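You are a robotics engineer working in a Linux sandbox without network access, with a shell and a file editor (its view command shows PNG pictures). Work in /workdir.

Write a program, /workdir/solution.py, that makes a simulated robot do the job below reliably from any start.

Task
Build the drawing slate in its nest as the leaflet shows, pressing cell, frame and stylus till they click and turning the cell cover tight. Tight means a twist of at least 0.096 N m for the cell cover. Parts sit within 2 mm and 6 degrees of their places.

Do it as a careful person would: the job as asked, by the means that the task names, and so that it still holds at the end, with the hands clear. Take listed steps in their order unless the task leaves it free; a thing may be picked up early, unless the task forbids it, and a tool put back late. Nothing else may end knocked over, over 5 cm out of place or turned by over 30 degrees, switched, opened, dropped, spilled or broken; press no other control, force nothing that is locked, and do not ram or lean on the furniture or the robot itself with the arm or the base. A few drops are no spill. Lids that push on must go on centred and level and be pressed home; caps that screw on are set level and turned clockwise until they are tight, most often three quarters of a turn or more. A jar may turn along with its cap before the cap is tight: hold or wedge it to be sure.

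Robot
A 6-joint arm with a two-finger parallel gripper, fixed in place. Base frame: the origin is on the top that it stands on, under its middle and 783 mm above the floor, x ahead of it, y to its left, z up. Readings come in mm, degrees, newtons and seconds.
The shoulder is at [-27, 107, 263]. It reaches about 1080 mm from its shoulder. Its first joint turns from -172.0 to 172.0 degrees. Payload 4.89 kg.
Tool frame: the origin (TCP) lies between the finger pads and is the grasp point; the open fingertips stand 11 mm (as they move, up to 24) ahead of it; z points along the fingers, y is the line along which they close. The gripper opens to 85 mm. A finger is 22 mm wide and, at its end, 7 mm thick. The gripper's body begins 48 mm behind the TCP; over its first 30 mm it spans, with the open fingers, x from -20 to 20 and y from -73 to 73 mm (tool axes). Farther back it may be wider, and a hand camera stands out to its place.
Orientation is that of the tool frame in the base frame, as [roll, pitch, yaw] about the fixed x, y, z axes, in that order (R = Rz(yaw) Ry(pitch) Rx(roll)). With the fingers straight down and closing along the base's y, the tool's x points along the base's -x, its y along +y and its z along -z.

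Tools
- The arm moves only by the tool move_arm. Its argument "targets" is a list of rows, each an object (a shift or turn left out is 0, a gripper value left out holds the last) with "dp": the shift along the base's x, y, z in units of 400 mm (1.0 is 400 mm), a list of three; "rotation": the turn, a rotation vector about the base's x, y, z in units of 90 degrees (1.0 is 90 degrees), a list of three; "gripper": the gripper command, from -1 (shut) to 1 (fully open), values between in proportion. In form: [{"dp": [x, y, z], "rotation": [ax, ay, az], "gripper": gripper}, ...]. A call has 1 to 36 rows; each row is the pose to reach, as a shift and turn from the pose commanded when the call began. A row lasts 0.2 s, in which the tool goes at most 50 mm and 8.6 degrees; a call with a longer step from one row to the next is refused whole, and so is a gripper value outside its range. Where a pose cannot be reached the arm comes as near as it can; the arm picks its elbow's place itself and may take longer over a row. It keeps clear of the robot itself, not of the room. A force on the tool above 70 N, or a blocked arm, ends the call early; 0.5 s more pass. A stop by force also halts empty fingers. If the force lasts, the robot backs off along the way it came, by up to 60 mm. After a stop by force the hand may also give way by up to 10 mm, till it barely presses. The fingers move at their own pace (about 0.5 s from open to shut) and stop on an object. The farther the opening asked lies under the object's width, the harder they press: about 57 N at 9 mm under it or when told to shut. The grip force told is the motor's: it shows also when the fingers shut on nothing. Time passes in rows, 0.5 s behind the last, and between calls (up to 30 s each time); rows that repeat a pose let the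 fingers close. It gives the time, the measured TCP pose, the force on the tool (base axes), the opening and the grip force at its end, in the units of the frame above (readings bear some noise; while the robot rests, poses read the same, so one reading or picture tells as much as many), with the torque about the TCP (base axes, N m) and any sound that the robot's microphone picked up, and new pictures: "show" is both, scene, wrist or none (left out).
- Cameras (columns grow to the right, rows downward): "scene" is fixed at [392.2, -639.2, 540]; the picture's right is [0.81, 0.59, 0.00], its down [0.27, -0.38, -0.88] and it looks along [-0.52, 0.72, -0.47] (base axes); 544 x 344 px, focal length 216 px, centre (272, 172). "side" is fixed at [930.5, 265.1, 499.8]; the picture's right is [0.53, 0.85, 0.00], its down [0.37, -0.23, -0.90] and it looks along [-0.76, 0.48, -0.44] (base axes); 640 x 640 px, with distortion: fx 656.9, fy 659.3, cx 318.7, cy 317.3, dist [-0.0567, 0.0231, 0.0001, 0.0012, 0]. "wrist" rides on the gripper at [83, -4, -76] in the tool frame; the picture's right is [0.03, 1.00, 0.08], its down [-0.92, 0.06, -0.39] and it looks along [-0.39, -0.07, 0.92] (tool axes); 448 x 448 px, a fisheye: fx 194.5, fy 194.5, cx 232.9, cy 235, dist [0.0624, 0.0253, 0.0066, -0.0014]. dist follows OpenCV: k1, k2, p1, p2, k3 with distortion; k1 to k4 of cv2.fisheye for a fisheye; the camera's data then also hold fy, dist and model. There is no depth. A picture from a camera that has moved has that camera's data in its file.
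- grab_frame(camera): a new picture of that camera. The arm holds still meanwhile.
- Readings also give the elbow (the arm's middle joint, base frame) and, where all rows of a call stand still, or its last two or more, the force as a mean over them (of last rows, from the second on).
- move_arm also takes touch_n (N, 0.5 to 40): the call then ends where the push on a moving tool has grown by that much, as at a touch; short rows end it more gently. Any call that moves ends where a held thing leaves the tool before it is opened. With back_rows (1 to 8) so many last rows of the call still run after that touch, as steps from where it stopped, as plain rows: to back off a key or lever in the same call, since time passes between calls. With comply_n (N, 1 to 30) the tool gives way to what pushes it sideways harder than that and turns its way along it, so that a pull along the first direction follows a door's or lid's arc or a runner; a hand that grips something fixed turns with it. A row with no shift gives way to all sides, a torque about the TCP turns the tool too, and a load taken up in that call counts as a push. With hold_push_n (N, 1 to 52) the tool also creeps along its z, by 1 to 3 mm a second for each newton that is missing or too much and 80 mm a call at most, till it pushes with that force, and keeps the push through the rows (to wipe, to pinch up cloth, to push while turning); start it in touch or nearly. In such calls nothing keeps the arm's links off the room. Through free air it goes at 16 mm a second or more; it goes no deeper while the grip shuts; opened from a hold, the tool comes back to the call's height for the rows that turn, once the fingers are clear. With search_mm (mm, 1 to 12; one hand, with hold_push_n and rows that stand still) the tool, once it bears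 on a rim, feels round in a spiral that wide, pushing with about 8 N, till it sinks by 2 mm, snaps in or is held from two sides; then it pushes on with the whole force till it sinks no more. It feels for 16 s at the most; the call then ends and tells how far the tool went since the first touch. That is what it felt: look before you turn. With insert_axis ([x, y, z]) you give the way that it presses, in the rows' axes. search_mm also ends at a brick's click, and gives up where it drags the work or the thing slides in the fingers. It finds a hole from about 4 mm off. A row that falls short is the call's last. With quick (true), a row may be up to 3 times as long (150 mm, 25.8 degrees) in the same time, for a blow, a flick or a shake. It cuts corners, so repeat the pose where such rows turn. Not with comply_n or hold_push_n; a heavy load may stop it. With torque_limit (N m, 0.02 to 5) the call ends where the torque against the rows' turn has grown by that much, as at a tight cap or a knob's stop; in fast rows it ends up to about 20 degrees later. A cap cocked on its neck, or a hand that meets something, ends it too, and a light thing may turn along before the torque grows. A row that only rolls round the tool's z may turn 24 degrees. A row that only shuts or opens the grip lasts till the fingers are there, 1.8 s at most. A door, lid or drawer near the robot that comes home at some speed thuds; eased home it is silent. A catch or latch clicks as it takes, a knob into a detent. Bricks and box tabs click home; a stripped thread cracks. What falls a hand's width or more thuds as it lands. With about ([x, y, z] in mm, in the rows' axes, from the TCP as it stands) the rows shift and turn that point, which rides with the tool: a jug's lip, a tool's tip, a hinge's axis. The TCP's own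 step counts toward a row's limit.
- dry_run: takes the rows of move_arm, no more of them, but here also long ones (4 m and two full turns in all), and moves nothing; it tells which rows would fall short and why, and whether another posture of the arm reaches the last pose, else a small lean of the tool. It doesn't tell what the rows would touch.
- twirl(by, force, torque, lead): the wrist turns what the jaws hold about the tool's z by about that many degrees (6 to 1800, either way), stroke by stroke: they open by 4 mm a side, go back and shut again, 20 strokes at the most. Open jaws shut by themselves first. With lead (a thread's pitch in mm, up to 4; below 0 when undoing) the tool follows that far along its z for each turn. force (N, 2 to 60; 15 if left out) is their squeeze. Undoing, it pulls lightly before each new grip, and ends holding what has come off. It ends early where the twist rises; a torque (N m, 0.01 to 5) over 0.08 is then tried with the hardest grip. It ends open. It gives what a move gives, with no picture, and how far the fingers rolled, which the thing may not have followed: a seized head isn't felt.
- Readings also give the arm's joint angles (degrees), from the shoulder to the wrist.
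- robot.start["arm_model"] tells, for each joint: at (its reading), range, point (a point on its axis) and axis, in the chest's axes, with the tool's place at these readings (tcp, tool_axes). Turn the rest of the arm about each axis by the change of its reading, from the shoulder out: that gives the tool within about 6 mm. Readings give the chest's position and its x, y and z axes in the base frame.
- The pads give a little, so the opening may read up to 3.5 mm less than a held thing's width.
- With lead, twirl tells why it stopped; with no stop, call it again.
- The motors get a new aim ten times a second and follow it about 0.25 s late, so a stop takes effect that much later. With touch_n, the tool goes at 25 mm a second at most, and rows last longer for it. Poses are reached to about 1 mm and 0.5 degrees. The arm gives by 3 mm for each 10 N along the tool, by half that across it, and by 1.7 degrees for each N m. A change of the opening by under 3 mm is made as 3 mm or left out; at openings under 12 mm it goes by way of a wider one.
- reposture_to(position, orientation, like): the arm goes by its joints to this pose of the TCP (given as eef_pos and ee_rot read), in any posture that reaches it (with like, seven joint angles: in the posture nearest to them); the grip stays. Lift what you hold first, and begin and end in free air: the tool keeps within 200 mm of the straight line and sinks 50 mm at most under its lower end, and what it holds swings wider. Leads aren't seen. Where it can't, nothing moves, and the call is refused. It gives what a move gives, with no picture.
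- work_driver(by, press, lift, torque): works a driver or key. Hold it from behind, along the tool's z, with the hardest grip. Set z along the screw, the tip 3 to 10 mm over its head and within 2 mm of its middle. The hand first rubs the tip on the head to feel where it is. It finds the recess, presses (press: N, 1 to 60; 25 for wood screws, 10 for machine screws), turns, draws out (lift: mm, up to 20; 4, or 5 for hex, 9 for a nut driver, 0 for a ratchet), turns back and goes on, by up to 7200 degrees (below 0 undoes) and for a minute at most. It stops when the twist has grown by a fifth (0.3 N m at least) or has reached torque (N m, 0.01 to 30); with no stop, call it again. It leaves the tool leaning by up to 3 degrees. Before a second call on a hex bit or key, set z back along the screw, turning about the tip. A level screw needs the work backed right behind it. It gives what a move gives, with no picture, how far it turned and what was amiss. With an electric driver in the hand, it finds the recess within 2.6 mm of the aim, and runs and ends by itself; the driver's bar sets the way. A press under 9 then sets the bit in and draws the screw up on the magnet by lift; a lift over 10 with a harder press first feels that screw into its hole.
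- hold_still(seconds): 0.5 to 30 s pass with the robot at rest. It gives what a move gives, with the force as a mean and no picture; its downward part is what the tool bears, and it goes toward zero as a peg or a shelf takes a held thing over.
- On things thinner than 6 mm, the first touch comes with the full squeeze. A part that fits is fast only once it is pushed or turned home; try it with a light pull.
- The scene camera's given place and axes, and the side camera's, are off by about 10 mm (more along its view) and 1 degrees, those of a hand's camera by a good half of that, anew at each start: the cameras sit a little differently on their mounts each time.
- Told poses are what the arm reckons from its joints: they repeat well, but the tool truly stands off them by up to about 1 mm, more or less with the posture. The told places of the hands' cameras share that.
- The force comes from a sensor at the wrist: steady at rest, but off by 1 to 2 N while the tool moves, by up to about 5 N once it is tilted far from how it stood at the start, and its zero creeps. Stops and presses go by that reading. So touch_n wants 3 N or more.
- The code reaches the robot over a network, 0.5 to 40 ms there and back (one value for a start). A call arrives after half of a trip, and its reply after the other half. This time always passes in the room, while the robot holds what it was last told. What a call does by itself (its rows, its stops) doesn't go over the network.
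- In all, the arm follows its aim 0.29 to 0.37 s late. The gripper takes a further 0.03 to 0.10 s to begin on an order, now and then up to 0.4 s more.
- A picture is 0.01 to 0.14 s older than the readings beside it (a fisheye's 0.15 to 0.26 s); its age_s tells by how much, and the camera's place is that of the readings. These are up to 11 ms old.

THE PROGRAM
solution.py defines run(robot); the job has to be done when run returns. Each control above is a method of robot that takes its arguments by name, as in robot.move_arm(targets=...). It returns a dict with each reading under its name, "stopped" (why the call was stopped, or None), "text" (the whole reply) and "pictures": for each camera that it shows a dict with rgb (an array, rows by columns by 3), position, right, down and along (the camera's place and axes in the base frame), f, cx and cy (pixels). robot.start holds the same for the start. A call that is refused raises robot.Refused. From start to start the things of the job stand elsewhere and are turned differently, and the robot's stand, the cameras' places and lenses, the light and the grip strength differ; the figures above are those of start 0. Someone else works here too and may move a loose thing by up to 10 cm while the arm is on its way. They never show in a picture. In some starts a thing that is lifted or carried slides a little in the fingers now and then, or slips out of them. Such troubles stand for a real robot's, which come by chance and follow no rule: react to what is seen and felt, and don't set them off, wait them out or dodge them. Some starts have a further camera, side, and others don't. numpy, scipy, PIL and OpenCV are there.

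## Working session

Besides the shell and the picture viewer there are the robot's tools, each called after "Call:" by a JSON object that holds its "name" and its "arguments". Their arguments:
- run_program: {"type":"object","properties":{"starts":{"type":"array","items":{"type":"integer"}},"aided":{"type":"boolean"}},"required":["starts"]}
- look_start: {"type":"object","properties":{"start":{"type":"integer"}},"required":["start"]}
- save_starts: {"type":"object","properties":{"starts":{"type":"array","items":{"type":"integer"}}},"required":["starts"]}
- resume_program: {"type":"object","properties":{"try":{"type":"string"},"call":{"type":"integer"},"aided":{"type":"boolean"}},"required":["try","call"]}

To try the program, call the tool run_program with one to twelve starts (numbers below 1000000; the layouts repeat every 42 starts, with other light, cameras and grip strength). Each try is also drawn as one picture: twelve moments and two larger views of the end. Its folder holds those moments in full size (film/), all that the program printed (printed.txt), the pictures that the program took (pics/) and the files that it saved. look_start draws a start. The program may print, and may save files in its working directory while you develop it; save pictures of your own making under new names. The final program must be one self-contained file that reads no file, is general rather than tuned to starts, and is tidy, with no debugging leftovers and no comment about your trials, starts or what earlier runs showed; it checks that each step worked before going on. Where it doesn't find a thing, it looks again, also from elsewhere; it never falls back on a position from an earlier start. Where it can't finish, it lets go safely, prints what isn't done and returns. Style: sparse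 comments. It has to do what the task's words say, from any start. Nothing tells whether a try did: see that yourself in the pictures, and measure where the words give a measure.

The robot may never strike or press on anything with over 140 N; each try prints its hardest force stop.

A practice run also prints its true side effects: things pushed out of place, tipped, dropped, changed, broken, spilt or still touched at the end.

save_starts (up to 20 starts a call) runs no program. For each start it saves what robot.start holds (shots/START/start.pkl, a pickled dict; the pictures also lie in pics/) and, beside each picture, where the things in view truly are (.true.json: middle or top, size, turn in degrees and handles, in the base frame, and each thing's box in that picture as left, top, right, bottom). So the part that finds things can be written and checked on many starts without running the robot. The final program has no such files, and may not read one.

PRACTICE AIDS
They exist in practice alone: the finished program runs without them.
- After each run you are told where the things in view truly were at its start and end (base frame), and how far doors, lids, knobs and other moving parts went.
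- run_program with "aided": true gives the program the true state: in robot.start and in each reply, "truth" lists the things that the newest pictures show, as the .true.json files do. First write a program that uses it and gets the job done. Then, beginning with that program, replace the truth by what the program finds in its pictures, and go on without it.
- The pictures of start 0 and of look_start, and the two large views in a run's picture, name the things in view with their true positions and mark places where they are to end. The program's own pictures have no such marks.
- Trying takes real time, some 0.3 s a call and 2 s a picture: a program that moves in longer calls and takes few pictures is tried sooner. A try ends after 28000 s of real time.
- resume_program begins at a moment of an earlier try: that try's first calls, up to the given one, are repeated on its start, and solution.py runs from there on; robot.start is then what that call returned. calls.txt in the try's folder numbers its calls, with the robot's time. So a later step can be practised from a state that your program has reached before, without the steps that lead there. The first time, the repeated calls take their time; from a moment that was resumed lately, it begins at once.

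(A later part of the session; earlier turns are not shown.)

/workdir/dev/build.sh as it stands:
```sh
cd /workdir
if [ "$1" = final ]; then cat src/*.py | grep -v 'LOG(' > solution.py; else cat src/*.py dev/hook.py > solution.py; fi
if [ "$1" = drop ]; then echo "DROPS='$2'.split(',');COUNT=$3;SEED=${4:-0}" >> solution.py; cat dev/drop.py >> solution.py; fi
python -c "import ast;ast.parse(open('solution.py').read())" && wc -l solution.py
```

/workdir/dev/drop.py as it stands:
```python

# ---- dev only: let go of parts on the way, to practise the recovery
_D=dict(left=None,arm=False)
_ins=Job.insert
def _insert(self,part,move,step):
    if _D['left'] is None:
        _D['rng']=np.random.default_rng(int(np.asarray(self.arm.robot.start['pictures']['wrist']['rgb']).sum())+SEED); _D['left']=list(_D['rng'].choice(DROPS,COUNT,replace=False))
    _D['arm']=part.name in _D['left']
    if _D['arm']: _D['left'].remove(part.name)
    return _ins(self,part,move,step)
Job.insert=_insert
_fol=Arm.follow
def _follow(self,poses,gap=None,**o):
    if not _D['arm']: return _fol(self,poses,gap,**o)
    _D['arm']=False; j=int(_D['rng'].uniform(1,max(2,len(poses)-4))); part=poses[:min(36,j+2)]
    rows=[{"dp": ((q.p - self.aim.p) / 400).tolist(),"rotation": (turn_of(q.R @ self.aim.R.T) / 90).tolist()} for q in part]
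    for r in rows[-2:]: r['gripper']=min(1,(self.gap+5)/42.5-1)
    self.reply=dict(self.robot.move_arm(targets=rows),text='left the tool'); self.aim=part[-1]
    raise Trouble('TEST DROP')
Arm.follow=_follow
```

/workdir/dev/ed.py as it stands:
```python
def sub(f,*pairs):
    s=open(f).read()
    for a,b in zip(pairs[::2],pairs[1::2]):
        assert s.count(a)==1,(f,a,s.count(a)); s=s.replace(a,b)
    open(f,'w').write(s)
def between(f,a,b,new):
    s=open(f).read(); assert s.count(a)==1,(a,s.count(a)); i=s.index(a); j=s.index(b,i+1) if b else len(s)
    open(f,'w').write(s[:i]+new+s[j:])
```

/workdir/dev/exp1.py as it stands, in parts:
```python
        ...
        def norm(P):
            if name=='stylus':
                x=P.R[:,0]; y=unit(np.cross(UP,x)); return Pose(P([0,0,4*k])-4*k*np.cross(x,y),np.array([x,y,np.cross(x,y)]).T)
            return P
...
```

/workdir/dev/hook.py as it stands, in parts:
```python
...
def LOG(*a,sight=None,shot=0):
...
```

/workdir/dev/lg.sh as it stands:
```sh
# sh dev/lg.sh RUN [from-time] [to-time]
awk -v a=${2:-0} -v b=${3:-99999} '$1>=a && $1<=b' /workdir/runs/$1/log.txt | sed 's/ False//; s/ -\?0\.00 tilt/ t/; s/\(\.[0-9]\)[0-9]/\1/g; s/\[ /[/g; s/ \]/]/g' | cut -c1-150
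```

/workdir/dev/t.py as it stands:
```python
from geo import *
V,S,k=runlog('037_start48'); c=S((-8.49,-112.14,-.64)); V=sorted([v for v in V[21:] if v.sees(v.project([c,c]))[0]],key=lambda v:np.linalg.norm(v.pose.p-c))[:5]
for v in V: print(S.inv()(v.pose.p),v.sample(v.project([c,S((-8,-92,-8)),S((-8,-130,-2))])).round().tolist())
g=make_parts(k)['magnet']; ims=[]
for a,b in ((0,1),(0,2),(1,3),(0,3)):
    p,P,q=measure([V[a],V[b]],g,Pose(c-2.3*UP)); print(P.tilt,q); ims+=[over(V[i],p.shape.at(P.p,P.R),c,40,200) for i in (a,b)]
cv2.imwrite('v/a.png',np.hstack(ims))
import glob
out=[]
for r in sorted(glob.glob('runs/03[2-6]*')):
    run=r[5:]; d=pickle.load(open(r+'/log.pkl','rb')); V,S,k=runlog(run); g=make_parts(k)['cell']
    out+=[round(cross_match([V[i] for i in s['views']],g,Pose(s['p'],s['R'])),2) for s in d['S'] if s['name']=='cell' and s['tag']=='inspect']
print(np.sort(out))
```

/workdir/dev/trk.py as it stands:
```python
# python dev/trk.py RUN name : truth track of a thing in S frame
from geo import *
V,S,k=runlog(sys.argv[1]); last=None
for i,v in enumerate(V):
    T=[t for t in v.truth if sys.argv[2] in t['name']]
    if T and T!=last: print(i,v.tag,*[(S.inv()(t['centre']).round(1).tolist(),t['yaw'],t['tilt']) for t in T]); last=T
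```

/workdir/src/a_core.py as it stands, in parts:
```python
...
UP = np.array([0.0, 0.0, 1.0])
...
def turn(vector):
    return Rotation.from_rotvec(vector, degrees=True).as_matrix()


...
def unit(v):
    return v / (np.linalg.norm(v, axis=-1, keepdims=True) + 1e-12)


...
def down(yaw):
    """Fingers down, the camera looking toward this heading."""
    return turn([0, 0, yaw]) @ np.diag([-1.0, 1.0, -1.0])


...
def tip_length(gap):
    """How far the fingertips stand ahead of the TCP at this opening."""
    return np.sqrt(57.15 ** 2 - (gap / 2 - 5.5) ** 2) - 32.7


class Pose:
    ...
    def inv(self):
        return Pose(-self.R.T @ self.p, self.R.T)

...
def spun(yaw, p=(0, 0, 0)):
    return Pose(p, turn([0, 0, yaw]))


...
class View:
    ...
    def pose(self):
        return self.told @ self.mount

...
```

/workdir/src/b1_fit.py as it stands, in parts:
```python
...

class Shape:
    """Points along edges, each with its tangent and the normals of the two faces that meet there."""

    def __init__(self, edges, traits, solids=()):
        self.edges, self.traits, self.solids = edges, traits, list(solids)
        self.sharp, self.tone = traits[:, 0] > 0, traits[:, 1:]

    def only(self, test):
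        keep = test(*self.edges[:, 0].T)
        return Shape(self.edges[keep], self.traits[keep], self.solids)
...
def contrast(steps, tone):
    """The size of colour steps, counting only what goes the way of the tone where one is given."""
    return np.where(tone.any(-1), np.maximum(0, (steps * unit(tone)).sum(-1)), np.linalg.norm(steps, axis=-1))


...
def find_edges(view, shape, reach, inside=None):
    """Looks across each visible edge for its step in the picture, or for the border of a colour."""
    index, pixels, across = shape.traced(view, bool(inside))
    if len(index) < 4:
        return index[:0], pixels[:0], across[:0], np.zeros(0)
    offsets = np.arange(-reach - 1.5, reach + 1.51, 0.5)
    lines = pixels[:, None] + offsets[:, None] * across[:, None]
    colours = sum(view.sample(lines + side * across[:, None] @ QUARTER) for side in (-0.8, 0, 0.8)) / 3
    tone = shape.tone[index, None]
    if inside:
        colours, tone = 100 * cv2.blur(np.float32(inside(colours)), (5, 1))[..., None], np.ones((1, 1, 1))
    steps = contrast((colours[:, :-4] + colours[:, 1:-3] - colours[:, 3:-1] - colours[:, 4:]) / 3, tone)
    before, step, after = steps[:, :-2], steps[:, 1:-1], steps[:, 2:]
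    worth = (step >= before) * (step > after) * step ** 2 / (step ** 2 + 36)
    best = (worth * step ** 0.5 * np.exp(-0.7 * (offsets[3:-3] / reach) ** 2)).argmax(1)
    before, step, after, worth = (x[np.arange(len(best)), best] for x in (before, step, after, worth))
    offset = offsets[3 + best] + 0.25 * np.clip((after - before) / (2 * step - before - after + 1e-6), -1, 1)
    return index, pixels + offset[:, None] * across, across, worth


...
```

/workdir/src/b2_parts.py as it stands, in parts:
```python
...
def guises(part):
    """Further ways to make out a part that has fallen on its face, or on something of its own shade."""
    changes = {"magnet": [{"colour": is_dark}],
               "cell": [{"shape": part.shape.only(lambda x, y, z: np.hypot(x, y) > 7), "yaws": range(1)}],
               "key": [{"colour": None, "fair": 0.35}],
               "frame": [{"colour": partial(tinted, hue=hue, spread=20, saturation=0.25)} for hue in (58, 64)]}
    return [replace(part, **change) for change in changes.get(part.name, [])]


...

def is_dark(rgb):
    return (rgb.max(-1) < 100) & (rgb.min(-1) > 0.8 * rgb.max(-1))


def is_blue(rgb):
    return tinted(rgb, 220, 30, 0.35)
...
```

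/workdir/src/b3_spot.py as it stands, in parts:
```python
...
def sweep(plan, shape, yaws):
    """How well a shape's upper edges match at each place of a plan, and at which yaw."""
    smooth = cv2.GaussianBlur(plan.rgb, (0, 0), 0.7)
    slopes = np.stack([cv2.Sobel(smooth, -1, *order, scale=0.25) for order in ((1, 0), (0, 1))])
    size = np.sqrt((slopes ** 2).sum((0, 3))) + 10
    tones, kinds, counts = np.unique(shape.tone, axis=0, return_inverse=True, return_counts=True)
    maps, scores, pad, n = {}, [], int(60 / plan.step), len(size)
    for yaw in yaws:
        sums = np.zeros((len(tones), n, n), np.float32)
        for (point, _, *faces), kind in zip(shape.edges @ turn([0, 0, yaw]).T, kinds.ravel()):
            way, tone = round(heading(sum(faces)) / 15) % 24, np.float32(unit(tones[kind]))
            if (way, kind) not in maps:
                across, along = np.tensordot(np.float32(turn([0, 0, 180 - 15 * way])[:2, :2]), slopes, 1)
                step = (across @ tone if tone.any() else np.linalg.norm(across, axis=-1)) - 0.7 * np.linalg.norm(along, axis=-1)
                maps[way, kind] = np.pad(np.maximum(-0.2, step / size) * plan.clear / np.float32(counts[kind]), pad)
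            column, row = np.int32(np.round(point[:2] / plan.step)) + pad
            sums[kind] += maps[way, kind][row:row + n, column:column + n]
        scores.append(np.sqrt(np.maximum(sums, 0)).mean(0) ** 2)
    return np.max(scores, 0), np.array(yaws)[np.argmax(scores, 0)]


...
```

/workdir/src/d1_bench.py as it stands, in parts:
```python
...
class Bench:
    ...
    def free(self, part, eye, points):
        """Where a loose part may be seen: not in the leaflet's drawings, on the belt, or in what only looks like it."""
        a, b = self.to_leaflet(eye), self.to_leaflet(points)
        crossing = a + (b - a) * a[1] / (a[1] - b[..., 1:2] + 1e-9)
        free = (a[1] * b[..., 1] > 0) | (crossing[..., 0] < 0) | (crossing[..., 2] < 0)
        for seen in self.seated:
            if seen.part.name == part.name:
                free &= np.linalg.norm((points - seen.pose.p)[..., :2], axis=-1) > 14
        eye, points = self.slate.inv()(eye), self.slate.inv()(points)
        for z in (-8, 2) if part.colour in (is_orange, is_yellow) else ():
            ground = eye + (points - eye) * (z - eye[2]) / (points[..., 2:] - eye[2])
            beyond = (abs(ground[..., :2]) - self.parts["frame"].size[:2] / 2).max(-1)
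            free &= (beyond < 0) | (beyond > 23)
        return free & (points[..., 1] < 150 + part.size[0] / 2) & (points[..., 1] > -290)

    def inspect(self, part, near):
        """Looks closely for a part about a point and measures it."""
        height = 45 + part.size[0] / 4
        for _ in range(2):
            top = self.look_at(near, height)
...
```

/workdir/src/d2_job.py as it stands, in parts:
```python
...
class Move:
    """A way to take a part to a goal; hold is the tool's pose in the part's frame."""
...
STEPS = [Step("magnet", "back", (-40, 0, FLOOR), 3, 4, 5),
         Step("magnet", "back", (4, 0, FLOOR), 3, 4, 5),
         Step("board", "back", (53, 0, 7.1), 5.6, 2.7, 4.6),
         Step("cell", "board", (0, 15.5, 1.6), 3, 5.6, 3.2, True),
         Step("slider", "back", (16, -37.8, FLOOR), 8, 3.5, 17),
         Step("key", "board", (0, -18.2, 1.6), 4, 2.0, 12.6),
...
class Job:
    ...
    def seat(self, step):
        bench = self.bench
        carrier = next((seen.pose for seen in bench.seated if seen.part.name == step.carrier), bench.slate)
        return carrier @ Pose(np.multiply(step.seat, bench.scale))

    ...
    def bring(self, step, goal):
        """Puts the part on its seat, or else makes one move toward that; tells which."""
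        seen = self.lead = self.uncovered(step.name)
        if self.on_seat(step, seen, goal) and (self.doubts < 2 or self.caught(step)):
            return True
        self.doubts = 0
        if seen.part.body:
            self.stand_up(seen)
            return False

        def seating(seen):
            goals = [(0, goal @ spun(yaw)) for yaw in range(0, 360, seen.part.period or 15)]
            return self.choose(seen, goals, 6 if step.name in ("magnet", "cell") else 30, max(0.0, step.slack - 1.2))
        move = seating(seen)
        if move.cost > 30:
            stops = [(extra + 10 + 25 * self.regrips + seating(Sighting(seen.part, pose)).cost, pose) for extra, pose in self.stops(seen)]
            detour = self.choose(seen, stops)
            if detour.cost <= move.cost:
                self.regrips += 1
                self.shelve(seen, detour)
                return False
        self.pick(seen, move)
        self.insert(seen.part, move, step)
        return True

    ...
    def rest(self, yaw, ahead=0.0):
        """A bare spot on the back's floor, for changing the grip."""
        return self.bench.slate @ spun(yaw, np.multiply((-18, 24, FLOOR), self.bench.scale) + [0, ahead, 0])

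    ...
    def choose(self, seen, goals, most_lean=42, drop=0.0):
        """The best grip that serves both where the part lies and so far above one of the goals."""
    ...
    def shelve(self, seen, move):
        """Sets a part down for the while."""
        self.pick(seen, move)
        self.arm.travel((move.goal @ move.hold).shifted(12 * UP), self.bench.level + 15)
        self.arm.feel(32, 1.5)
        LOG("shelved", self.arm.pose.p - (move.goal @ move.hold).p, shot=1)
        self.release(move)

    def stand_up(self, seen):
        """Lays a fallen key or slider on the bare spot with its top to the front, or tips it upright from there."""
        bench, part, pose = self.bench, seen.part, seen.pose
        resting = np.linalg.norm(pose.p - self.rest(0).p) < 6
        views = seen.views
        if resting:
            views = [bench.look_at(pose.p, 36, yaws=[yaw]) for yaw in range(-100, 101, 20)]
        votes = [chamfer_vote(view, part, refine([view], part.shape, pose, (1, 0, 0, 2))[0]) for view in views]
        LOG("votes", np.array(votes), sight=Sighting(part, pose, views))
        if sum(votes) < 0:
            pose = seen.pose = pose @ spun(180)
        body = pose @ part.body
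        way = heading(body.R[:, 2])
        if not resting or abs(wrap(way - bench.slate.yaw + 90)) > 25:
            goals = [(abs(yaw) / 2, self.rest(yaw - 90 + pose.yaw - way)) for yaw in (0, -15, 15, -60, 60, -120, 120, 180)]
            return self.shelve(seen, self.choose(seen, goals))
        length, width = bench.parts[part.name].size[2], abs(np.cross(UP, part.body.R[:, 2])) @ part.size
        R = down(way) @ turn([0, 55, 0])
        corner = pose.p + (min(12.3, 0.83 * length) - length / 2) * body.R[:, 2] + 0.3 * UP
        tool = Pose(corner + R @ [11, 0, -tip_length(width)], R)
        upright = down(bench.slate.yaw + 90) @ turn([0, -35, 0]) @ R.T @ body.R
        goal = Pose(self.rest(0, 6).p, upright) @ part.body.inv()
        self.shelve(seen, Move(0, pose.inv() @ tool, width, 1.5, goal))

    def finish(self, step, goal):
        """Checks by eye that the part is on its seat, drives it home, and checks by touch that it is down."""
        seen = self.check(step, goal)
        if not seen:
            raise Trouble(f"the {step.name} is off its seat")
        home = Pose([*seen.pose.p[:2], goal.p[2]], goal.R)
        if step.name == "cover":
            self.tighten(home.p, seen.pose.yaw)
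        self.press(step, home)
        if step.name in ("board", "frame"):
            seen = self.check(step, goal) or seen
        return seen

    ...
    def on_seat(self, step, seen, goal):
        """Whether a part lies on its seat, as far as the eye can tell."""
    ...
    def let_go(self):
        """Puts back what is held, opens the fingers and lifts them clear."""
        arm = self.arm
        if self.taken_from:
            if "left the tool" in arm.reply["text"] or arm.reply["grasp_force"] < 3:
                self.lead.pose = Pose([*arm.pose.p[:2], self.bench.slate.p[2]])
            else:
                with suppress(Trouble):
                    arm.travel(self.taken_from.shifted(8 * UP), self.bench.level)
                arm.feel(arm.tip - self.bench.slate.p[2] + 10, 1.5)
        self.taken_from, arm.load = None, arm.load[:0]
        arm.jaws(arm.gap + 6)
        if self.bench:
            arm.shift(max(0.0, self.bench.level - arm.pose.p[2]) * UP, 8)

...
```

```bash
cd /workdir && cat /tmp/before_loose /tmp/before_seat | cut -c1-130; cat > dev/e.py <<'E'
from ed import *
sub('src/b1_fit.py','''    return np.where(tone.any(-1), np.maximum(0, (steps * unit(tone)).sum(-1)), np.linalg.norm(steps, axis=-1))''',
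'''    return np.where(tone.any(-1), np.maximum(0, (steps * unit(tone)).sum(-1)), np.linalg.norm(steps @ VIVID, axis=-1))''',
'''
class Shape:''','''
VIVID = np.float32([[1.8, -0.8, 0], [-0.8, 1.8, 0], [0, 0, 1]])  # sets dark grey off against the dark green bench


class Shape:''')
sub('src/b3_spot.py','cv2.GaussianBlur(plan.rgb, (0, 0), 0.7)','cv2.GaussianBlur(plan.rgb if shape.tone.any() else plan.rgb @ VIVID, (0, 0), 0.7)')
sub('src/b2_parts.py','[{"colour": is_dark}]','[{"fair": 0.3}]','"fair": 0.35','"fair": 0.2','''def is_dark(rgb):
    return (rgb.max(-1) < 100) & (rgb.min(-1) > 0.8 * rgb.max(-1))


''','')
E
python dev/e.py; sed -i '/^import glob/,$d' dev/t.py; python dev/t.py | tail -4; python dev/stray.py 037_start48:magnet:21 032_start16:cell:52
```

```text
magnet 90 rms [0.44 0.48 0.93 0.  ] min match 0.65
    033_start10 16 [-0.08 -0.19 -1.83  0.  ] [0.91 0.6 ]
    033_start10 24 [ 0.52  0.13 -2.64  0.  ] [0.81 0.86]
    036_start35 24 [-0.32 -0.42 -1.86  0.  ] [0.88 0.87]
    037_start49 29 [-0.02 -0.07 -2.12  0.  ] [0.78 0.88]
cell 44 rms [0.5  0.52 0.66 0.  ] min match 0.69
cover 37 rms [0.54 0.45 0.98 2.61] min match 0.57
    032_start26 76 [ 0.64 -0.23 -1.4  15.86] [0.7  0.79]
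    034_start13 89 [ 0.05 -0.09 -2.    0.  ] [0.76 0.55]
    034_start15 106 [ 0.33 -0.11 -1.92  0.  ] [0.8  0.56]
    034_start19 106 [ 1.02  0.5  -1.92  0.  ] [0.58 0.76]
key 44 rms [0.56 0.54 0.85 1.71] min match 0.55
    032_start24 75 [-0.48 -0.18  0.48  7.63] [0.71 0.51]
    032_start26 53 [ 0.58 -0.32 -1.97  0.  ] [0.8  0.85]
    035_start25 61 [ 0.49 -1.75  0.09  0.  ] [0.86 0.59]
    036_start41 63 [ 0.2   1.   -1.41  6.58] [0.71 0.84]
slider 48 rms [0.44 0.41 0.85 1.34] min match 0.68
    034_start15 56 [0.49 0.48 1.31 8.1 ] [0.78 0.75]
    037_start49 59 [ 0.43  0.26 -1.92  0.  ] [0.84 0.75]
board 64 rms [0.53 0.42 1.09 0.  ] min match 0.55
    032_start26 30 [ 0.47 -0.66 -1.81  0.  ] [0.79 0.71]
    033_start10 32 [ 0.79 -0.25 -1.94  0.  ] [0.76 0.72]
    033_start10 37 [ 1.   -0.58 -1.8   0.  ] [0.74 0.66]
    034_start15 32 [ 0.98 -0.23 -2.43  0.  ] [0.65 0.49]
    034_start21 32 [ 0.2   0.08 -1.97  0.  ] [0.8 0.7]
stylus 47 rms [0.52 0.5  0.85 1.53] min match 0.63
    033_start10 100 [ 0.37 -1.16 -1.9   0.2 ] [0.79 0.76]
    036_start28 101 [ 0.24 -0.38  2.27  1.85] [0.8  0.63]
    036_start40 104 [ 0.68  0.92 -1.69  6.61] [0.76 0.74]

real	8m41.746s
user	11m48.693s
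sys	0m2.538s
magnet 89 rms [0.62 0.72 0.86 2.84] min match 0.5
    031_start2 22 [ 0.62 -1.13 -2.04  0.  ] [0.65 0.66]
    033_start10 22 [ 0.42 -0.99 -0.44 12.97] [0.62 0.8 ]
    033_start11 22 [ 1.2  -1.7   1.58  9.63] [0.71 0.82]
    033_start11 36 [ 1.06 -1.71 -0.44  0.  ] [0.76 0.63]
    034_start12 23 [ 0.57 -1.88  1.05  0.  ] [0.64 0.71]
    034_start19 22 [ 0.69  0.54 -2.63  0.  ] [0.67 0.68]
    034_start21 30 [-0.88 -1.64  1.52  9.89] [0.68 0.73]
    035_start23 22 [ 0.46 -0.29  0.2  13.62] [0.68 0.77]
    035_start30 35 [-1.67 -0.72  0.13  5.46] [0.54 0.75]
    035_start31 24 [ 0.65 -1.02 -0.29 11.63] [0.61 0.77]
cell 39 rms [0.57 0.51 0.81 0.  ] min match 0.38
    037_start49 57 [-0.87  0.21 -1.91  0.  ] [0.88 0.82]
cover 43 rms [0.56 0.48 1.22 0.85] min match 0.35
    032_start32 108 [-0.31 -0.01 -1.8   0.  ] [0.75 0.66]
    033_start11 118 [ 1.54 -1.38 -0.72  5.57] [0.74 0.54 0.54]
    034_start13 95 [-0.53 -0.73 -2.3   0.  ] [0.54 0.63 0.63]
    034_start18 97 [ 1.08 -0.36 -2.29  0.  ] [0.78 0.57]
    035_start28 132 [ 0.14 -0.44 -1.86  0.  ] [0.68 0.28 0.28]
    035_start28 145 [ 0.2  -0.27 -1.88  0.  ] [0.73 0.2  0.2 ]
    035_start31 97 [-0.31 -0.43  1.97  0.  ] [0.77 0.45 0.45]
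key 37 rms [0.57 0.47 1.47 3.72] min match 0.5
    031_start2 80 [-0.39 -0.35 -2.2   0.  ] [0.7  0.46]
    032_start26 58 [ 0.22 -0.32 -2.02  0.  ] [0.73 0.57]
    032_start32 85 [ 0.9   0.3  -2.34 11.3 ] [0.87 0.64]
    033_start0 79 [ 0.86  0.11 -1.31 10.11] [0.89 0.7 ]
    033_start11 80 [ 1.45 -0.76 -2.2   0.  ] [0.76 0.49]
    033_start9 66 [-0.22  0.81 -1.87  0.  ] [0.86 0.7 ]
    034_start13 69 [ 0.14  0.37 -1.85  6.73] [0.72 0.76]
    034_start14 65 [ 0.27  0.54 -2.25  0.  ] [0.7  0.61]
    034_start22 64 [-0.44  0.28 -1.34 10.22] [0.85 0.67]
    035_start29 86 [-0.12  0.36 -2.17  0.  ] [0.86 0.62]
    035_start30 70 [-0.52 -0.23 -2.04  0.  ] [0.85 0.72]
    036_start35 103 [-0.42 -0.54 -2.05  0.  ] [0.84 0.65]
    036_start38 66 [ 0.52 -0.27 -0.88 10.04] [0.79 0.66]
    036_start39 65 [ 0.55 -0.06 -2.51  0.  ] [0.87 0.77]
    037_start49 75 [-0.39 -0.63 -2.24  0.  ] [0.79 0.82]
slider 47 rms [0.6  0.47 1.08 2.28] min match 0.55
    033_start10 61 [-0.27 -0.66 -2.3   0.  ] [0.85 0.61]
    033_start7 63 [ 0.58 -0.35 -2.2   8.09] [0.91 0.46]
    034_start15 78 [ 0.98  0.63 -0.38  8.03] [0.88 0.52]
    035_start27 56 [-0.53 -0.26  0.15  6.55] [0.87 0.51]
    035_start28 59 [-1.23 -1.26 -3.34  7.96] [0.79 0.44 0.44]
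    036_start39 56 [-0.13  0.07 -2.27  0.  ] [0.91 0.73]
board 89 rms [0.52 0.48 1.06 3.95] min match 0.41
    032_start26 35 [-0.02 -0.57 -2.08  0.  ] [0.73 0.64]
    033_start10 45 [ 0.01 -0.04 -0.87  6.11] [0.55 0.52 0.52]
    034_start15 38 [ 0.56 -0.63 -2.33  0.  ] [0.65 0.47]
    034_start15 40 [ 0.03 -0.71 -2.22  0.  ] [0.59 0.48]
    034_start18 43 [ 1.07  0.23 -1.81  0.  ] [0.62 0.51]
    034_start22 38 [-0.71  0.14 -1.89  0.  ] [0.68 0.6 ]
    035_start28 39 [ 0.16  0.67 -0.67  6.6 ] [0.67 0.38 0.38]
    035_start31 42 [0.11 0.39 0.7  6.43] [0.63 0.42 0.42]
    035_start31 44 [0.26 0.32 0.44 6.48] [0.64 0.45 0.45]
    036_start28 39 [-0.81  0.68 -0.31  6.54] [0.68 0.48]
    037_start45 38 [-0.41 -0.09 -0.03 14.31] [0.66 0.63]
    037_start45 41 [-0.19 -0.07 -0.06 14.5 ] [0.62 0.57]
    037_start45 44 [-0.04 -0.11 -0.5  13.66] [0.68 0.62]
    037_start46 73 [ 0.2   0.07 -1.15 11.7 ] [0.52 0.52]
    037_start46 76 [-0.05 -0.09 -0.81 12.66] [0.66 0.54]
    037_start46 79 [ 0.63  0.53 -0.72 12.81] [0.66 0.53 0.53]
    037_start50 45 [ 0.37  0.44 -0.57 11.02] [0.62 0.57]
stylus 31 rms [0.55 0.44 0.86 0.43] min match 0.74
34.044448366652055 [0.63 0.52]
35.76991753955859 [0.63 0.59]
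32.506132726032014 [0.6  0.67]
8.537736462515939e-07 [0.45 0.65]
037_start48:magnet:21 [  -8.49 -112.14   -0.64] 36
   129: 0.55/0.74 134: 0.51/0.55 135: 0.45/0.49 136: 0.57/0.78 (array([ 0.64, -0.51, -0.79]), 0, array([0.47, 0.65]), False)
   129: 0.55/0.74 134: 0.51/0.55 135: 0.45/0.49 136: 0.57/0.78 (array([ 0.64, -0.51, -0.79]), 0, array([0.47, 0.65]), False)
032_start16:cell:52 [ -28.22 -104.56   -6.31] 180
   134: 0.00/0.27 169: 0.00/0.30 170: 0.00/0.33 170: 0.20/0.31 (array([-0.48, -0.23, -1.09]), 0, array([0.19, 0.26]), False, np.float64(0.12338167662737813))
   134: 0.77/0.82 169: 0.76/0.52 170: 0.69/0.51 170: 0.81/0.54 (array([-0.41, -0.24, -1.3 ]), 0, array([0.6 , 0.54]), False, np.float64(0.12294326656102426))
```

```bash
cd /workdir && cat > dev/e.py <<'E'
from ed import *
between('src/d1_bench.py','''        for seen in self.seated:
            if seen.part.name == part.name:''','''        return free & (points''','''        eye, points = self.slate.inv()(eye), self.slate.inv()(points)

        def ground(z):
            return (eye + (points - eye) * (z - eye[2]) / (points[..., 2:] - eye[2]))[..., :2]
        for seen in self.seated:
            if seen.part.name == "magnet" and not part.shape.tone.any():
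                free &= np.linalg.norm(ground(7) - self.slate.inv()(seen.pose.p)[:2], axis=-1) > 13
        for z in (-8, 2) if part.colour in (is_orange, is_yellow) else ():
            beyond = (abs(ground(z)) - self.parts["frame"].size[:2] / 2).max(-1)
            free &= (beyond < 0) | (beyond > 23)
''')
sub('src/b2_parts.py','"yaws": range(1)}','"yaws": range(1), "sure": 0.47}')
between('src/d2_job.py','''        R = down(way) @ turn([0, 55, 0])''','''    def finish(''','''        self.tip(seen, way, pose.p + (min(12.3, 0.83 * length) - length / 2) * body.R[:, 2] + 0.3 * UP, width, body.p)

    def turn_over(self, seen):
        """Leans an upturned cell on a magnet, from where a quarter turn takes it past its balance."""
        prop, middle, slate = self.seat(STEPS[1]) @ Pose((0, 12, 5)), seen.pose(1.6 * UP), self.bench.slate
        if np.linalg.norm((middle - prop.p)[:2]) > 4:
            return self.shelve(seen, self.choose(seen, [(0, prop @ spun(yaw)) for yaw in range(0, 360, 30)]))
        corner = [*middle[:2], self.rest(0).p[2] + 0.8] + slate.R[:, 1]
        self.tip(seen, slate.yaw - 90, corner, seen.part.size[0], middle + 13 * slate.R[:, 1])

    def tip(self, seen, way, corner, width, foot):
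        """Pinches a part with the fingers' corners, raises the side that points that way, and sets it on its foot."""
        R = down(way) @ turn([0, 55, 0])
        tool = Pose(corner + R @ [11, 0, -tip_length(width)], R)
        turned = Pose(self.rest(0, 6).p, down(self.bench.slate.yaw + 90) @ turn([0, -35, 0]) @ R.T) @ Pose(-foot)
        self.shelve(seen, Move(0, seen.pose.inv() @ tool, width, 1.5, turned @ seen.pose))

''')
sub('src/d2_job.py','''        if self.on_seat(step, seen, goal) and (self.doubts''','''        if step.name == "cell" and cross_match(seen.views, self.bench.parts["cell"], seen.pose) < 0.45:
            self.turn_over(seen)
            return False
        if self.on_seat(step, seen, goal) and (self.doubts''',
'''self.bench.slate.p[2]])
            else:''','''self.bench.slate.p[2]])
                self.bench.strayed.add(self.lead.part.name)
            else:''')
E
python dev/e.py; cat >> dev/drop.py <<'E'
if 'flip' in DROPS:
    _cm=cross_match; _tip=Job.tip
    def cross_match(*a):
        m=_cm(*a); LOG('cross',m)
        if m<.45: _D['flipped']=1
        return m if _D.get('flipped') else 0
    STEPS[4:]=[]
E
sh dev/build.sh drop flip 1
```

```text
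1652 solution.py
```

Call:
{"name": "run_program", "arguments": {"starts": [44,47], "aided": true}}

```text
start 44: the program ran to its end; ended at 20 s after 11 calls; force stops 0; side effects: none; picture: runs/038_start44/film.png
truly, at the start (base frame, mm): round magnet middle [469.0, -509.0, 15.0], turned 115.0 degrees; round magnet middle [624.0, -648.0, 15.0], turned -49.0 degrees; slate circuit board middle [432.0, -404.0, 15.0], turned 132.0 degrees; erase key middle [613.0, -310.0, 5.0], turned 75.0 degrees; lock slider middle [640.0, -601.0, 2.0], turned 142.0 degrees; screen panel middle [353.0, -319.0, 15.0], turned 128.0 degrees; coin cell middle [549.0, -578.0, 14.0], turned 155.0 degrees; slate frame middle [476.0, -217.0, 17.0], turned -92.0 degrees; cell cover middle [603.0, -701.0, 5.0], turned -35.0 degrees; stylus middle [256.0, -386.0, 2.0], turned 150.0 degrees; battery middle [656.0, -125.0, 8.0], turned 144.0 degrees; toy handle number two middle [662.0, -116.0, 4.0], turned 144.0 degrees; front shell middle [626.0, -90.0, 8.0], turned -38.0 degrees; slate parts board middle [409.0, -332.0, 8.0], turned -46.0 degrees; slate back middle [616.0, -449.0, 13.0], turned -40.0 degrees
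truly, at the end (base frame, mm): round magnet middle [469.0, -509.0, 15.0], turned 115.0 degrees; round magnet middle [624.0, -648.0, 15.0], turned -49.0 degrees; slate circuit board middle [432.0, -404.0, 15.0], turned 132.0 degrees; erase key middle [613.0, -310.0, 5.0], turned 75.0 degrees; lock slider middle [640.0, -601.0, 2.0], turned 142.0 degrees; screen panel middle [353.0, -319.0, 15.0], turned 128.0 degrees; coin cell middle [549.0, -578.0, 14.0], turned 155.0 degrees; slate frame middle [476.0, -217.0, 17.0], turned -92.0 degrees; cell cover middle [603.0, -701.0, 5.0], turned -35.0 degrees; stylus middle [256.0, -386.0, 2.0], turned 150.0 degrees; slate back middle [616.0, -449.0, 13.0], turned -40.0 degrees; small parts board middle [566.0, -594.0, 5.0], turned -40.0 degrees; slate parts board middle [409.0, -332.0, 8.0], turned -46.0 degrees; front shell middle [901.0, -276.0, 8.0], turned -47.0 degrees; toy handle number two middle [662.0, -116.0, 4.0], turned 144.0 degrees; toy handle number three middle [934.0, -306.0, 4.0], turned 135.0 degrees
urs[:, :-4] + colours[:, 1:-3] - colours[:, 3:-1] - colours[:, 4:]) / 3, tone)
  File "solution.py", line 313, in contrast
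    return np.where(tone.any(-1), np.maximum(0, (steps * unit(tone)).sum(-1)), np.linalg.norm(steps @ VIVID, axis=-1))
                                                                                              ~~~~~~^~~~~~~
ValueError: matmul: Input operand 1 has a mismatch in its core dimension 0, with gufunc signature (n?,k),(k,m?)->(n?,m?) (size 3 is different from 1)

troubles 0

start 47: the program ran to its end; ended at 19 s after 10 calls; force stops 0; side effects: none; picture: runs/038_start47/film.png
truly, at the start (base frame, mm): round magnet middle [176.0, 652.0, 16.0], turned -91.0 degrees; round magnet middle [210.0, 868.0, 16.0], turned -121.0 degrees; slate circuit board middle [124.0, 553.0, 16.0], turned -132.0 degrees; erase key middle [248.0, 801.0, 6.0], turned -146.0 degrees; lock slider middle [176.0, 629.0, 15.0], turned 173.0 degrees; screen panel middle [110.0, 436.0, 16.0], turned 66.0 degrees; coin cell middle [188.0, 757.0, 15.0], turned 58.0 degrees; slate frame middle [11.0, 542.0, 16.0], turned 133.0 degrees; cell cover middle [223.0, 889.0, 13.0], turned 75.0 degrees; stylus middle [61.0, 320.0, 4.0], turned -171.0 degrees; slate back middle [45.0, 738.0, 14.0], turned 84.0 degrees; slate parts board middle [77.0, 488.0, 9.0], turned 83.0 degrees; battery middle [-245.0, 586.0, 9.0], turned -92.0 degrees; toy handle number two middle [-256.0, 587.0, 6.0], turned -92.0 degrees; front shell middle [-256.0, 542.0, 9.0], turned 86.0 degrees; battery lead middle [-280.0, 567.0, 16.0]
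truly, at the end (base frame, mm): round magnet middle [176.0, 652.0, 16.0], turned -91.0 degrees; round magnet middle [210.0, 868.0, 16.0], turned -121.0 degrees; slate circuit board middle [124.0, 553.0, 16.0], turned -132.0 degrees; erase key middle [248.0, 801.0, 6.0], turned -146.0 degrees; lock slider middle [176.0, 629.0, 15.0], turned 173.0 degrees; screen panel middle [110.0, 436.0, 16.0], turned 66.0 degrees; coin cell middle [188.0, 757.0, 15.0], turned 58.0 degrees; slate frame middle [11.0, 542.0, 16.0], turned 133.0 degrees; cell cover middle [223.0, 889.0, 13.0], turned 75.0 degrees; stylus middle [61.0, 320.0, 4.0], turned -171.0 degrees; slate back middle [45.0, 738.0, 14.0], turned 84.0 degrees; small parts board middle [193.0, 785.0, 6.0], turned 81.0 degrees; slate parts board middle [77.0, 488.0, 9.0], turned 83.0 degrees; front shell middle [-259.0, 874.0, 9.0], turned 77.0 degrees; toy handle number two middle [-256.0, 587.0, 6.0], turned -92.0 degrees; battery middle [-242.0, 916.0, 9.0], turned -101.0 degrees
urs[:, :-4] + colours[:, 1:-3] - colours[:, 3:-1] - colours[:, 4:]) / 3, tone)
  File "solution.py", line 313, in contrast
    return np.where(tone.any(-1), np.maximum(0, (steps * unit(tone)).sum(-1)), np.linalg.norm(steps @ VIVID, axis=-1))
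                                                                                              ~~~~~~^~~~~~~
ValueError: matmul: Input operand 1 has a mismatch in its core dimension 0, with gufunc signature (n?,k),(k,m?)->(n?,m?) (size 3 is different from 1)

troubles 0
```

```bash
cd /workdir && cat > dev/e.py <<'E'
from ed import *
sub('src/b1_fit.py','100 * cv2.blur(np.float32(inside(colours)), (5, 1))[..., None], np.ones((1, 1, 1))','100 * cv2.blur(np.float32(inside(colours)), (5, 1))[..., None] * UP, UP')
E
python dev/e.py; python dev/stray.py 037_start49:frame:95 032_start16:cell:52 && sh dev/build.sh drop flip 1
```

```text
037_start49:frame:95 [-32.59  49.26  12.84] 12
   151: 0.00/0.72 152: 0.00/0.71 153: 0.00/0.73 154: 0.00/0.71 None
   151: 0.83/0.00 152: 0.86/0.00 153: 0.85/0.00 154: 0.86/0.00 (array([-0.51, -0.48, -3.58]), 12, array([0.72, 0.76]), False)
   151: 0.83/0.00 152: 0.86/0.00 153: 0.85/0.00 154: 0.86/0.00 (array([-0.51, -0.49, -3.58]), 12, array([0.71, 0.76]), False)
032_start16:cell:52 [ -28.22 -104.56   -6.31] 180
   134: 0.00/0.27 169: 0.00/0.30 170: 0.00/0.33 170: 0.20/0.31 (array([-0.48, -0.23, -1.09]), 0, array([0.19, 0.26]), False, np.float64(0.12338167662737813))
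   134: 0.77/0.53 169: 0.76/0.52 170: 0.69/0.51 170: 0.81/0.54 (array([-0.41, -0.24, -1.3 ]), 0, array([0.6 , 0.54]), False, np.float64(0.12294326656102426))
1652 solution.py
```

Call:
{"name": "run_program", "arguments": {"starts": [44,47], "aided": true}}

```text
start 44: the program ran to its end; ended at 620 s after 358 calls; force stops 0; side effects: none; picture: runs/039_start44/film.png
truly, at the start (base frame, mm): round magnet middle [469.0, -509.0, 15.0], turned 115.0 degrees; round magnet middle [624.0, -648.0, 15.0], turned -49.0 degrees; slate circuit board middle [432.0, -404.0, 15.0], turned 132.0 degrees; erase key middle [613.0, -310.0, 5.0], turned 75.0 degrees; lock slider middle [640.0, -601.0, 2.0], turned 142.0 degrees; screen panel middle [353.0, -319.0, 15.0], turned 128.0 degrees; coin cell middle [549.0, -578.0, 14.0], turned 155.0 degrees; slate frame middle [476.0, -217.0, 17.0], turned -92.0 degrees; cell cover middle [603.0, -701.0, 5.0], turned -35.0 degrees; stylus middle [256.0, -386.0, 2.0], turned 150.0 degrees; battery middle [656.0, -125.0, 8.0], turned 144.0 degrees; toy handle number two middle [662.0, -116.0, 4.0], turned 144.0 degrees; front shell middle [626.0, -90.0, 8.0], turned -38.0 degrees; slate parts board middle [409.0, -332.0, 8.0], turned -46.0 degrees; slate back middle [616.0, -449.0, 13.0], turned -40.0 degrees
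truly, at the end (base frame, mm): round magnet middle [585.0, -423.0, 12.0], turned 135.0 degrees; round magnet middle [619.0, -453.0, 12.0], turned -17.0 degrees; slate circuit board middle [658.0, -485.0, 16.0], turned -40.0 degrees; erase key middle [613.0, -310.0, 5.0], turned 75.0 degrees; lock slider middle [640.0, -601.0, 2.0], turned 142.0 degrees; screen panel middle [353.0, -319.0, 15.0], turned 128.0 degrees; coin cell middle [669.0, -473.0, 17.0], turned -175.0 degrees; slate frame middle [476.0, -217.0, 17.0], turned -92.0 degrees; cell cover middle [603.0, -701.0, 5.0], turned -35.0 degrees; stylus middle [256.0, -386.0, 2.0], turned 150.0 degrees; slate back middle [616.0, -450.0, 13.0], turned -40.0 degrees; small parts board middle [566.0, -594.0, 5.0], turned -40.0 degrees; slate parts board middle [409.0, -332.0, 8.0], turned -46.0 degrees; slate leaflet middle [872.0, -655.0, 134.0], turned -40.0 degrees; toy handle number two middle [662.0, -116.0, 4.0], turned 144.0 degrees; front shell middle [626.0, -90.0, 8.0], turned -38.0 degrees
troubles 0

start 47: the program ran to its end; ended at 742 s after 436 calls; force stops 0; side effects: none; picture: runs/039_start47/film.png
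truly, at the start (base frame, mm): round magnet middle [176.0, 652.0, 16.0], turned -91.0 degrees; round magnet middle [210.0, 868.0, 16.0], turned -121.0 degrees; slate circuit board middle [124.0, 553.0, 16.0], turned -132.0 degrees; erase key middle [248.0, 801.0, 6.0], turned -146.0 degrees; lock slider middle [176.0, 629.0, 15.0], turned 173.0 degrees; screen panel middle [110.0, 436.0, 16.0], turned 66.0 degrees; coin cell middle [188.0, 757.0, 15.0], turned 58.0 degrees; slate frame middle [11.0, 542.0, 16.0], turned 133.0 degrees; cell cover middle [223.0, 889.0, 13.0], turned 75.0 degrees; stylus middle [61.0, 320.0, 4.0], turned -171.0 degrees; slate back middle [45.0, 738.0, 14.0], turned 84.0 degrees; slate parts board middle [77.0, 488.0, 9.0], turned 83.0 degrees; battery middle [-245.0, 586.0, 9.0], turned -92.0 degrees; toy handle number two middle [-256.0, 587.0, 6.0], turned -92.0 degrees; front shell middle [-256.0, 542.0, 9.0], turned 86.0 degrees; battery lead middle [-280.0, 567.0, 16.0]
truly, at the end (base frame, mm): round magnet middle [41.0, 697.0, 13.0], turned -113.0 degrees; round magnet middle [46.0, 741.0, 13.0], turned -127.0 degrees; slate circuit board middle [48.0, 791.0, 17.0], turned 84.0 degrees; erase key middle [248.0, 801.0, 6.0], turned -146.0 degrees; lock slider middle [176.0, 629.0, 15.0], turned 173.0 degrees; screen panel middle [110.0, 436.0, 16.0], turned 66.0 degrees; coin cell middle [33.0, 793.0, 18.0], turned -127.0 degrees; slate frame middle [11.0, 542.0, 16.0], turned 133.0 degrees; cell cover middle [223.0, 889.0, 13.0], turned 75.0 degrees; stylus middle [61.0, 320.0, 4.0], turned -171.0 degrees; slate back middle [45.0, 737.0, 14.0], turned 84.0 degrees; small parts board middle [193.0, 785.0, 6.0], turned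 81.0 degrees; slate parts board middle [77.0, 488.0, 9.0], turned 83.0 degrees; battery middle [-245.0, 586.0, 9.0], turned -92.0 degrees; toy handle number two middle [-256.0, 587.0, 6.0], turned -92.0 degrees; front shell middle [-256.0, 542.0, 9.0], turned 86.0 degrees
troubles 5
```

```bash
cd /workdir && for r in 039_start44 039_start47; do sh dev/lg.sh $r 290 | grep -v 'pre \|push' | cut -c1-110; python dev/trk.py $r 'coin cell' | grep -v : ; done
```

```text
  298 #44 grip [-0.2 0. 0.6] 0.0 16.4 | hand [0.5 0.2 -4.7] 90 tilt 0
  306 #45 shelved [0.0 -0.1 0.3] | hand [0.3 0.0 -4.4] 90 tilt 0
  316 #47 inspect cell [4.4 11.7 6.0] 89.9 20.1 [0.8 0.8] | err [-0.7 0.1 -0.7] t 22
  316 #47 cross 0.7
  316 #47 choose 0 20.4 [-18.2 0.0 14.8] lean 75.1 yaw 90.0
  329 #49 grip [-0.1 0. -0.2] 0.0 17.1 | hand [-7.3 0.2 -3.1] 89 tilt 22
  341 #50 shelved [-0.0 -0.5 0.5] | hand [-8.1 -0.4 -3.0] 89 tilt 112
  360 #54 inspect cell [-207.5 -156.0 -13.5] 89.4 0.0 [0.3 0.2] | err [-259.4 -12.5 -17.] t 180
  369 #56 inspect cell [154.8 -203.7 6.3] 96.0 0.0 [0.3 0.1] | err [-13.5 -282.9 2.6] t 180
  447 #79 inspect cell [-18.3 20.4 2.6] 40.5 0.0 [0.7 0.7] | err [-0.9 0.1 -1.0] t 180
  447 #79 cross 0.1
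  447 #79 choose 39.7 20.4 [1.0 1.8 24.0] lean 12.0 yaw 90.0
  466 #80 touched 1.9
  471 #81 grip [1.2 0. -2.6] -0.8 17.2 | hand [-7.5 0.6 -1.1] -106 tilt 180
  483 #82 shelved [0.2 -0.3 -0.9] | hand [-7.9 0.2 -1.2] -105 tilt 172
  496 #85 inspect cell [5.1 11.9 6.6] 38.8 21.2 [0.7 0.8] | err [-0.0 -0.2 -0.1] t 160
  496 #85 cross 0.1
  496 #85 choose 0 20.4 [-12.5 -13.2 13.9] lean 76.0 yaw 90.0
  520 #87 grip [0.0 -0. -0.2] -0.4 16.6 | hand [-7.7 0.6 -3.1] 77 tilt 160
  532 #88 shelved [-1.2 -0.0 0.8] | hand [-8.1 -0.4 -2.9] 94 tilt 70
  544 #90 inspect cell [-18.9 21.4 2.9] 106.1 0.0 [0.9 0.8] | err [-0.7 0.2 -0.6] t 0
  544 #90 cross 0.7
  544 #90 choose 18.3 20.4 [1.0 -0.2 23.3] lean 6.0 yaw -59.7
  557 #92 grip [-0.5 -0. -1.3] -0.4 16.4 | hand [3.5 -0.5 -2.1] 105 tilt 0
  565 #93 carried -0.4 | hand [4.0 0.0 -1.6] 105 tilt 0
  577 #94 poke 0 0 [-0.2 0.7 -3.1] slid 0.0
  592 #96 inspect cell [55.1 16.3 10.5] 44.9 0.0 [0.9 0.8] | err [-0.4 0.5 -0.1] t 0
  592 #96 CHECK cell [0.6 0.6 1.6] 44.6 0.0
  601 #96 press cell 1.2
  608 #96 HEIGHT cell -0.0 snap
0  ([32.0, -141.4, 8.3], 155.0, 0)
46  ([5.1, 12.7, 8.3], 139.0, 22)
51  ([-17.6, 21.0, 5.3], -45.0, 180)
83  ([5.1, 12.7, 8.3], 126.0, 160)
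89  ([-18.2, 21.8, 5.3], -24.0, 0)
94  ([54.4, 16.4, 19.3], -175.0, 0)
95  ([55.8, 16.3, 12.3], -175.0, 0)
97  ([55.8, 16.3, 11.3], -175.0, 0)
  290 #43 inspect cell [34.3 -139.6 5.9] -26.6 0.0 [0.8 0.7] | err [-1.1 -0.1 -0.2] t 0
  290 #43 cross 0.7
  290 #43 choose 13.8 20.1 [0. 0. 22.9] lean 0.0 yaw -90.0
  310 #45 grip [-0.3 -0. 0.4] -0.1 20.5 | hand [0.1 0.2 -3.3] -119 tilt 0
  318 #46 shelved [-0.2 0.1 0.1] | hand [0.0 0.8 -3.8] -120 tilt 3
  327 #48 inspect cell [4.5 11.6 5.8] -29.9 21.2 [0.8 0.8] | err [-0.2 -0.4 -0.3] t 24
  327 #48 cross 0.7
  327 #48 choose 0 20.1 [9.4 -15.9 14.5] lean 76.2 yaw 90.0
  332 #49 TROUBLE cell the cell is no longer there
  340 #51 inspect cell [4.7 11.9 6.2] -29.8 20.8 [0.8 0.7] | err [-0.5 -0.2 -0.0] t 24
  340 #51 cross 0.7
  340 #51 choose 0 20.1 [9.5 -15.6 14.3] lean 75.8 yaw 90.0
  356 #53 grip [-0.5 -0. -0.1] -0.1 21.2 | hand [-7.6 0.7 -3.6] -120 tilt 24
  368 #54 shelved [0.2 -0.3 0.3] | hand [-6.5 -0.7 -3.8] -78 tilt 114
  469 #81 inspect cell [-18.7 21. 2.4] -84.3 0.0 [0.8 0.7] | err [-0.3 -0.7 -0.7] t 180
  469 #81 cross 0.0
  469 #81 choose 37.4 20.1 [-2.1 0. 24.1] lean 12.0 yaw 59.9
  478 #82 touched 2.0
  483 #83 grip [0.5 0. -4.7] -4.1 0.0 | hand [-6.5 -0.3 1.2] 116 tilt 180
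  483 #83 TROUBLE cell the cell was not gripped
  495 #86 inspect cell [-19.7 21.2 1.7] -84.6 0.0 [0.7 0.7] | err [0.3 -0.7 -1.4] t 180
  495 #86 cross 0.1
  495 #86 choose 72.7 20.1 [-6. 0. 22.9] lean 0.0 yaw 90.0
  509 #87 touched 1.3
  513 #88 grip [0.3 0. -4.7] -3.7 0.1 | hand [-5.8 -4.0 0.8] 116 tilt 180
  513 #88 TROUBLE cell the cell was not gripped
  526 #91 inspect cell [-25.9 20.7 1.3] -83.4 0.0 [0.8 0.7] | err [0.1 0.0 -1.8] t 180
  526 #91 cross 0.1
  526 #91 choose 42.0 20.1 [0. 0. 22.9] lean 0.0 yaw -90.0
  551 #93 grip [-0.0 -0. -1.1] -0.1 20.3 | hand [-0.3 -0.3 -2.1] -35 tilt 180
  563 #94 shelved [0.2 0.1 -1.1] | hand [-0.7 1. -2.5] -35 tilt 160
  575 #97 inspect cell [4.9 11.1 4.7] -86.7 23.1 [0.7 0.6] | err [-0.5 -0.6 -1.5] t 158
  575 #97 cross 0.1
  575 #97 choose 0 20.1 [17. 4.5 17.2] lean 69.2 yaw 90.0
  586 #99 grip [-0.3 0. -0.2] -0.1 20.0 | hand [-7.8 0.3 -3.5] -36 tilt 158
  598 #100 shelved [0.1 0.0 0.2] | hand [-6.9 -0.3 -3.6] -121 tilt 68
  609 #102 inspect cell [-17.7 20.6 1.8] -61.5 0.0 [0.8 0.8] | err [0.1 0.2 -1.3] t 0
  609 #102 cross 0.7
  609 #102 choose 63.1 20.1 [0. 0. 22.9] lean 0.0 yaw -59.4
  622 #103 touched 4.3
  622 #103 TROUBLE cell something is in the way beside the cell
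  630 #105 inspect cell [-17.9 21.7 2.5] -61.1 0.0 [0.9 0.8] | err [0.0 -0.9 -0.6] t 0
  630 #105 cross 0.7
  630 #105 choose 66.9 20.1 [0. 0. 22.9] lean 0.0 yaw -59.4
  641 #106 touched 3.8
  641 #106 TROUBLE cell something is in the way beside the cell
  650 #108 inspect cell [-17.9 21.5 2.5] -61.5 0.0 [0.9 0.8] | err [0.2 0.1 -0.5] t 0
  650 #108 cross 0.7
  650 #108 choose 69.3 20.1 [-0.9 0.5 23.3] lean 6.0 yaw -59.4
  669 #109 touched 1.4
  674 #110 grip [-0.0 0. -2.4] -0.5 15.8 | hand [-3.9 0.8 -0.8] 30 tilt 0
  678 #111 carried -0.5 | hand [-4.1 0.1 0.1] 30 tilt 0
  692 #112 poke 0 0 [-0.2 0.2 -2.5] slid 0.0
  707 #114 inspect cell [54.1 15.8 9.4] -29.4 0.0 [0.8 0.8] | err [-0.8 -0.7 -0.5] t 10
  707 #114 CHECK cell [0.2 -0.0 0.7] -29.9 0.0
  721 #114 press cell 1.8
  731 #114 HEIGHT cell -0.5 snap
0  ([34.6, -140.8, 7.8], 58.0, 0)
47  ([5.0, 12.0, 7.7], 54.0, 24)
55  ([-18.0, 20.7, 4.8], -64.0, 180)
89  ([-26.0, 20.9, 4.8], -64.0, 180)
95  ([5.1, 11.0, 7.7], 139.0, 158)
101  ([-18.0, 20.7, 4.8], -157.0, 0)
104  ([-17.1, 21.8, 4.8], -157.0, 0)
107  ([-18.1, 21.7, 4.8], -157.0, 0)
112  ([55.0, 15.1, 19.7], -126.0, 0)
113  ([55.0, 15.1, 11.7], -125.0, 10)
115  ([54.8, 17.0, 10.7], -127.0, 0)
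```

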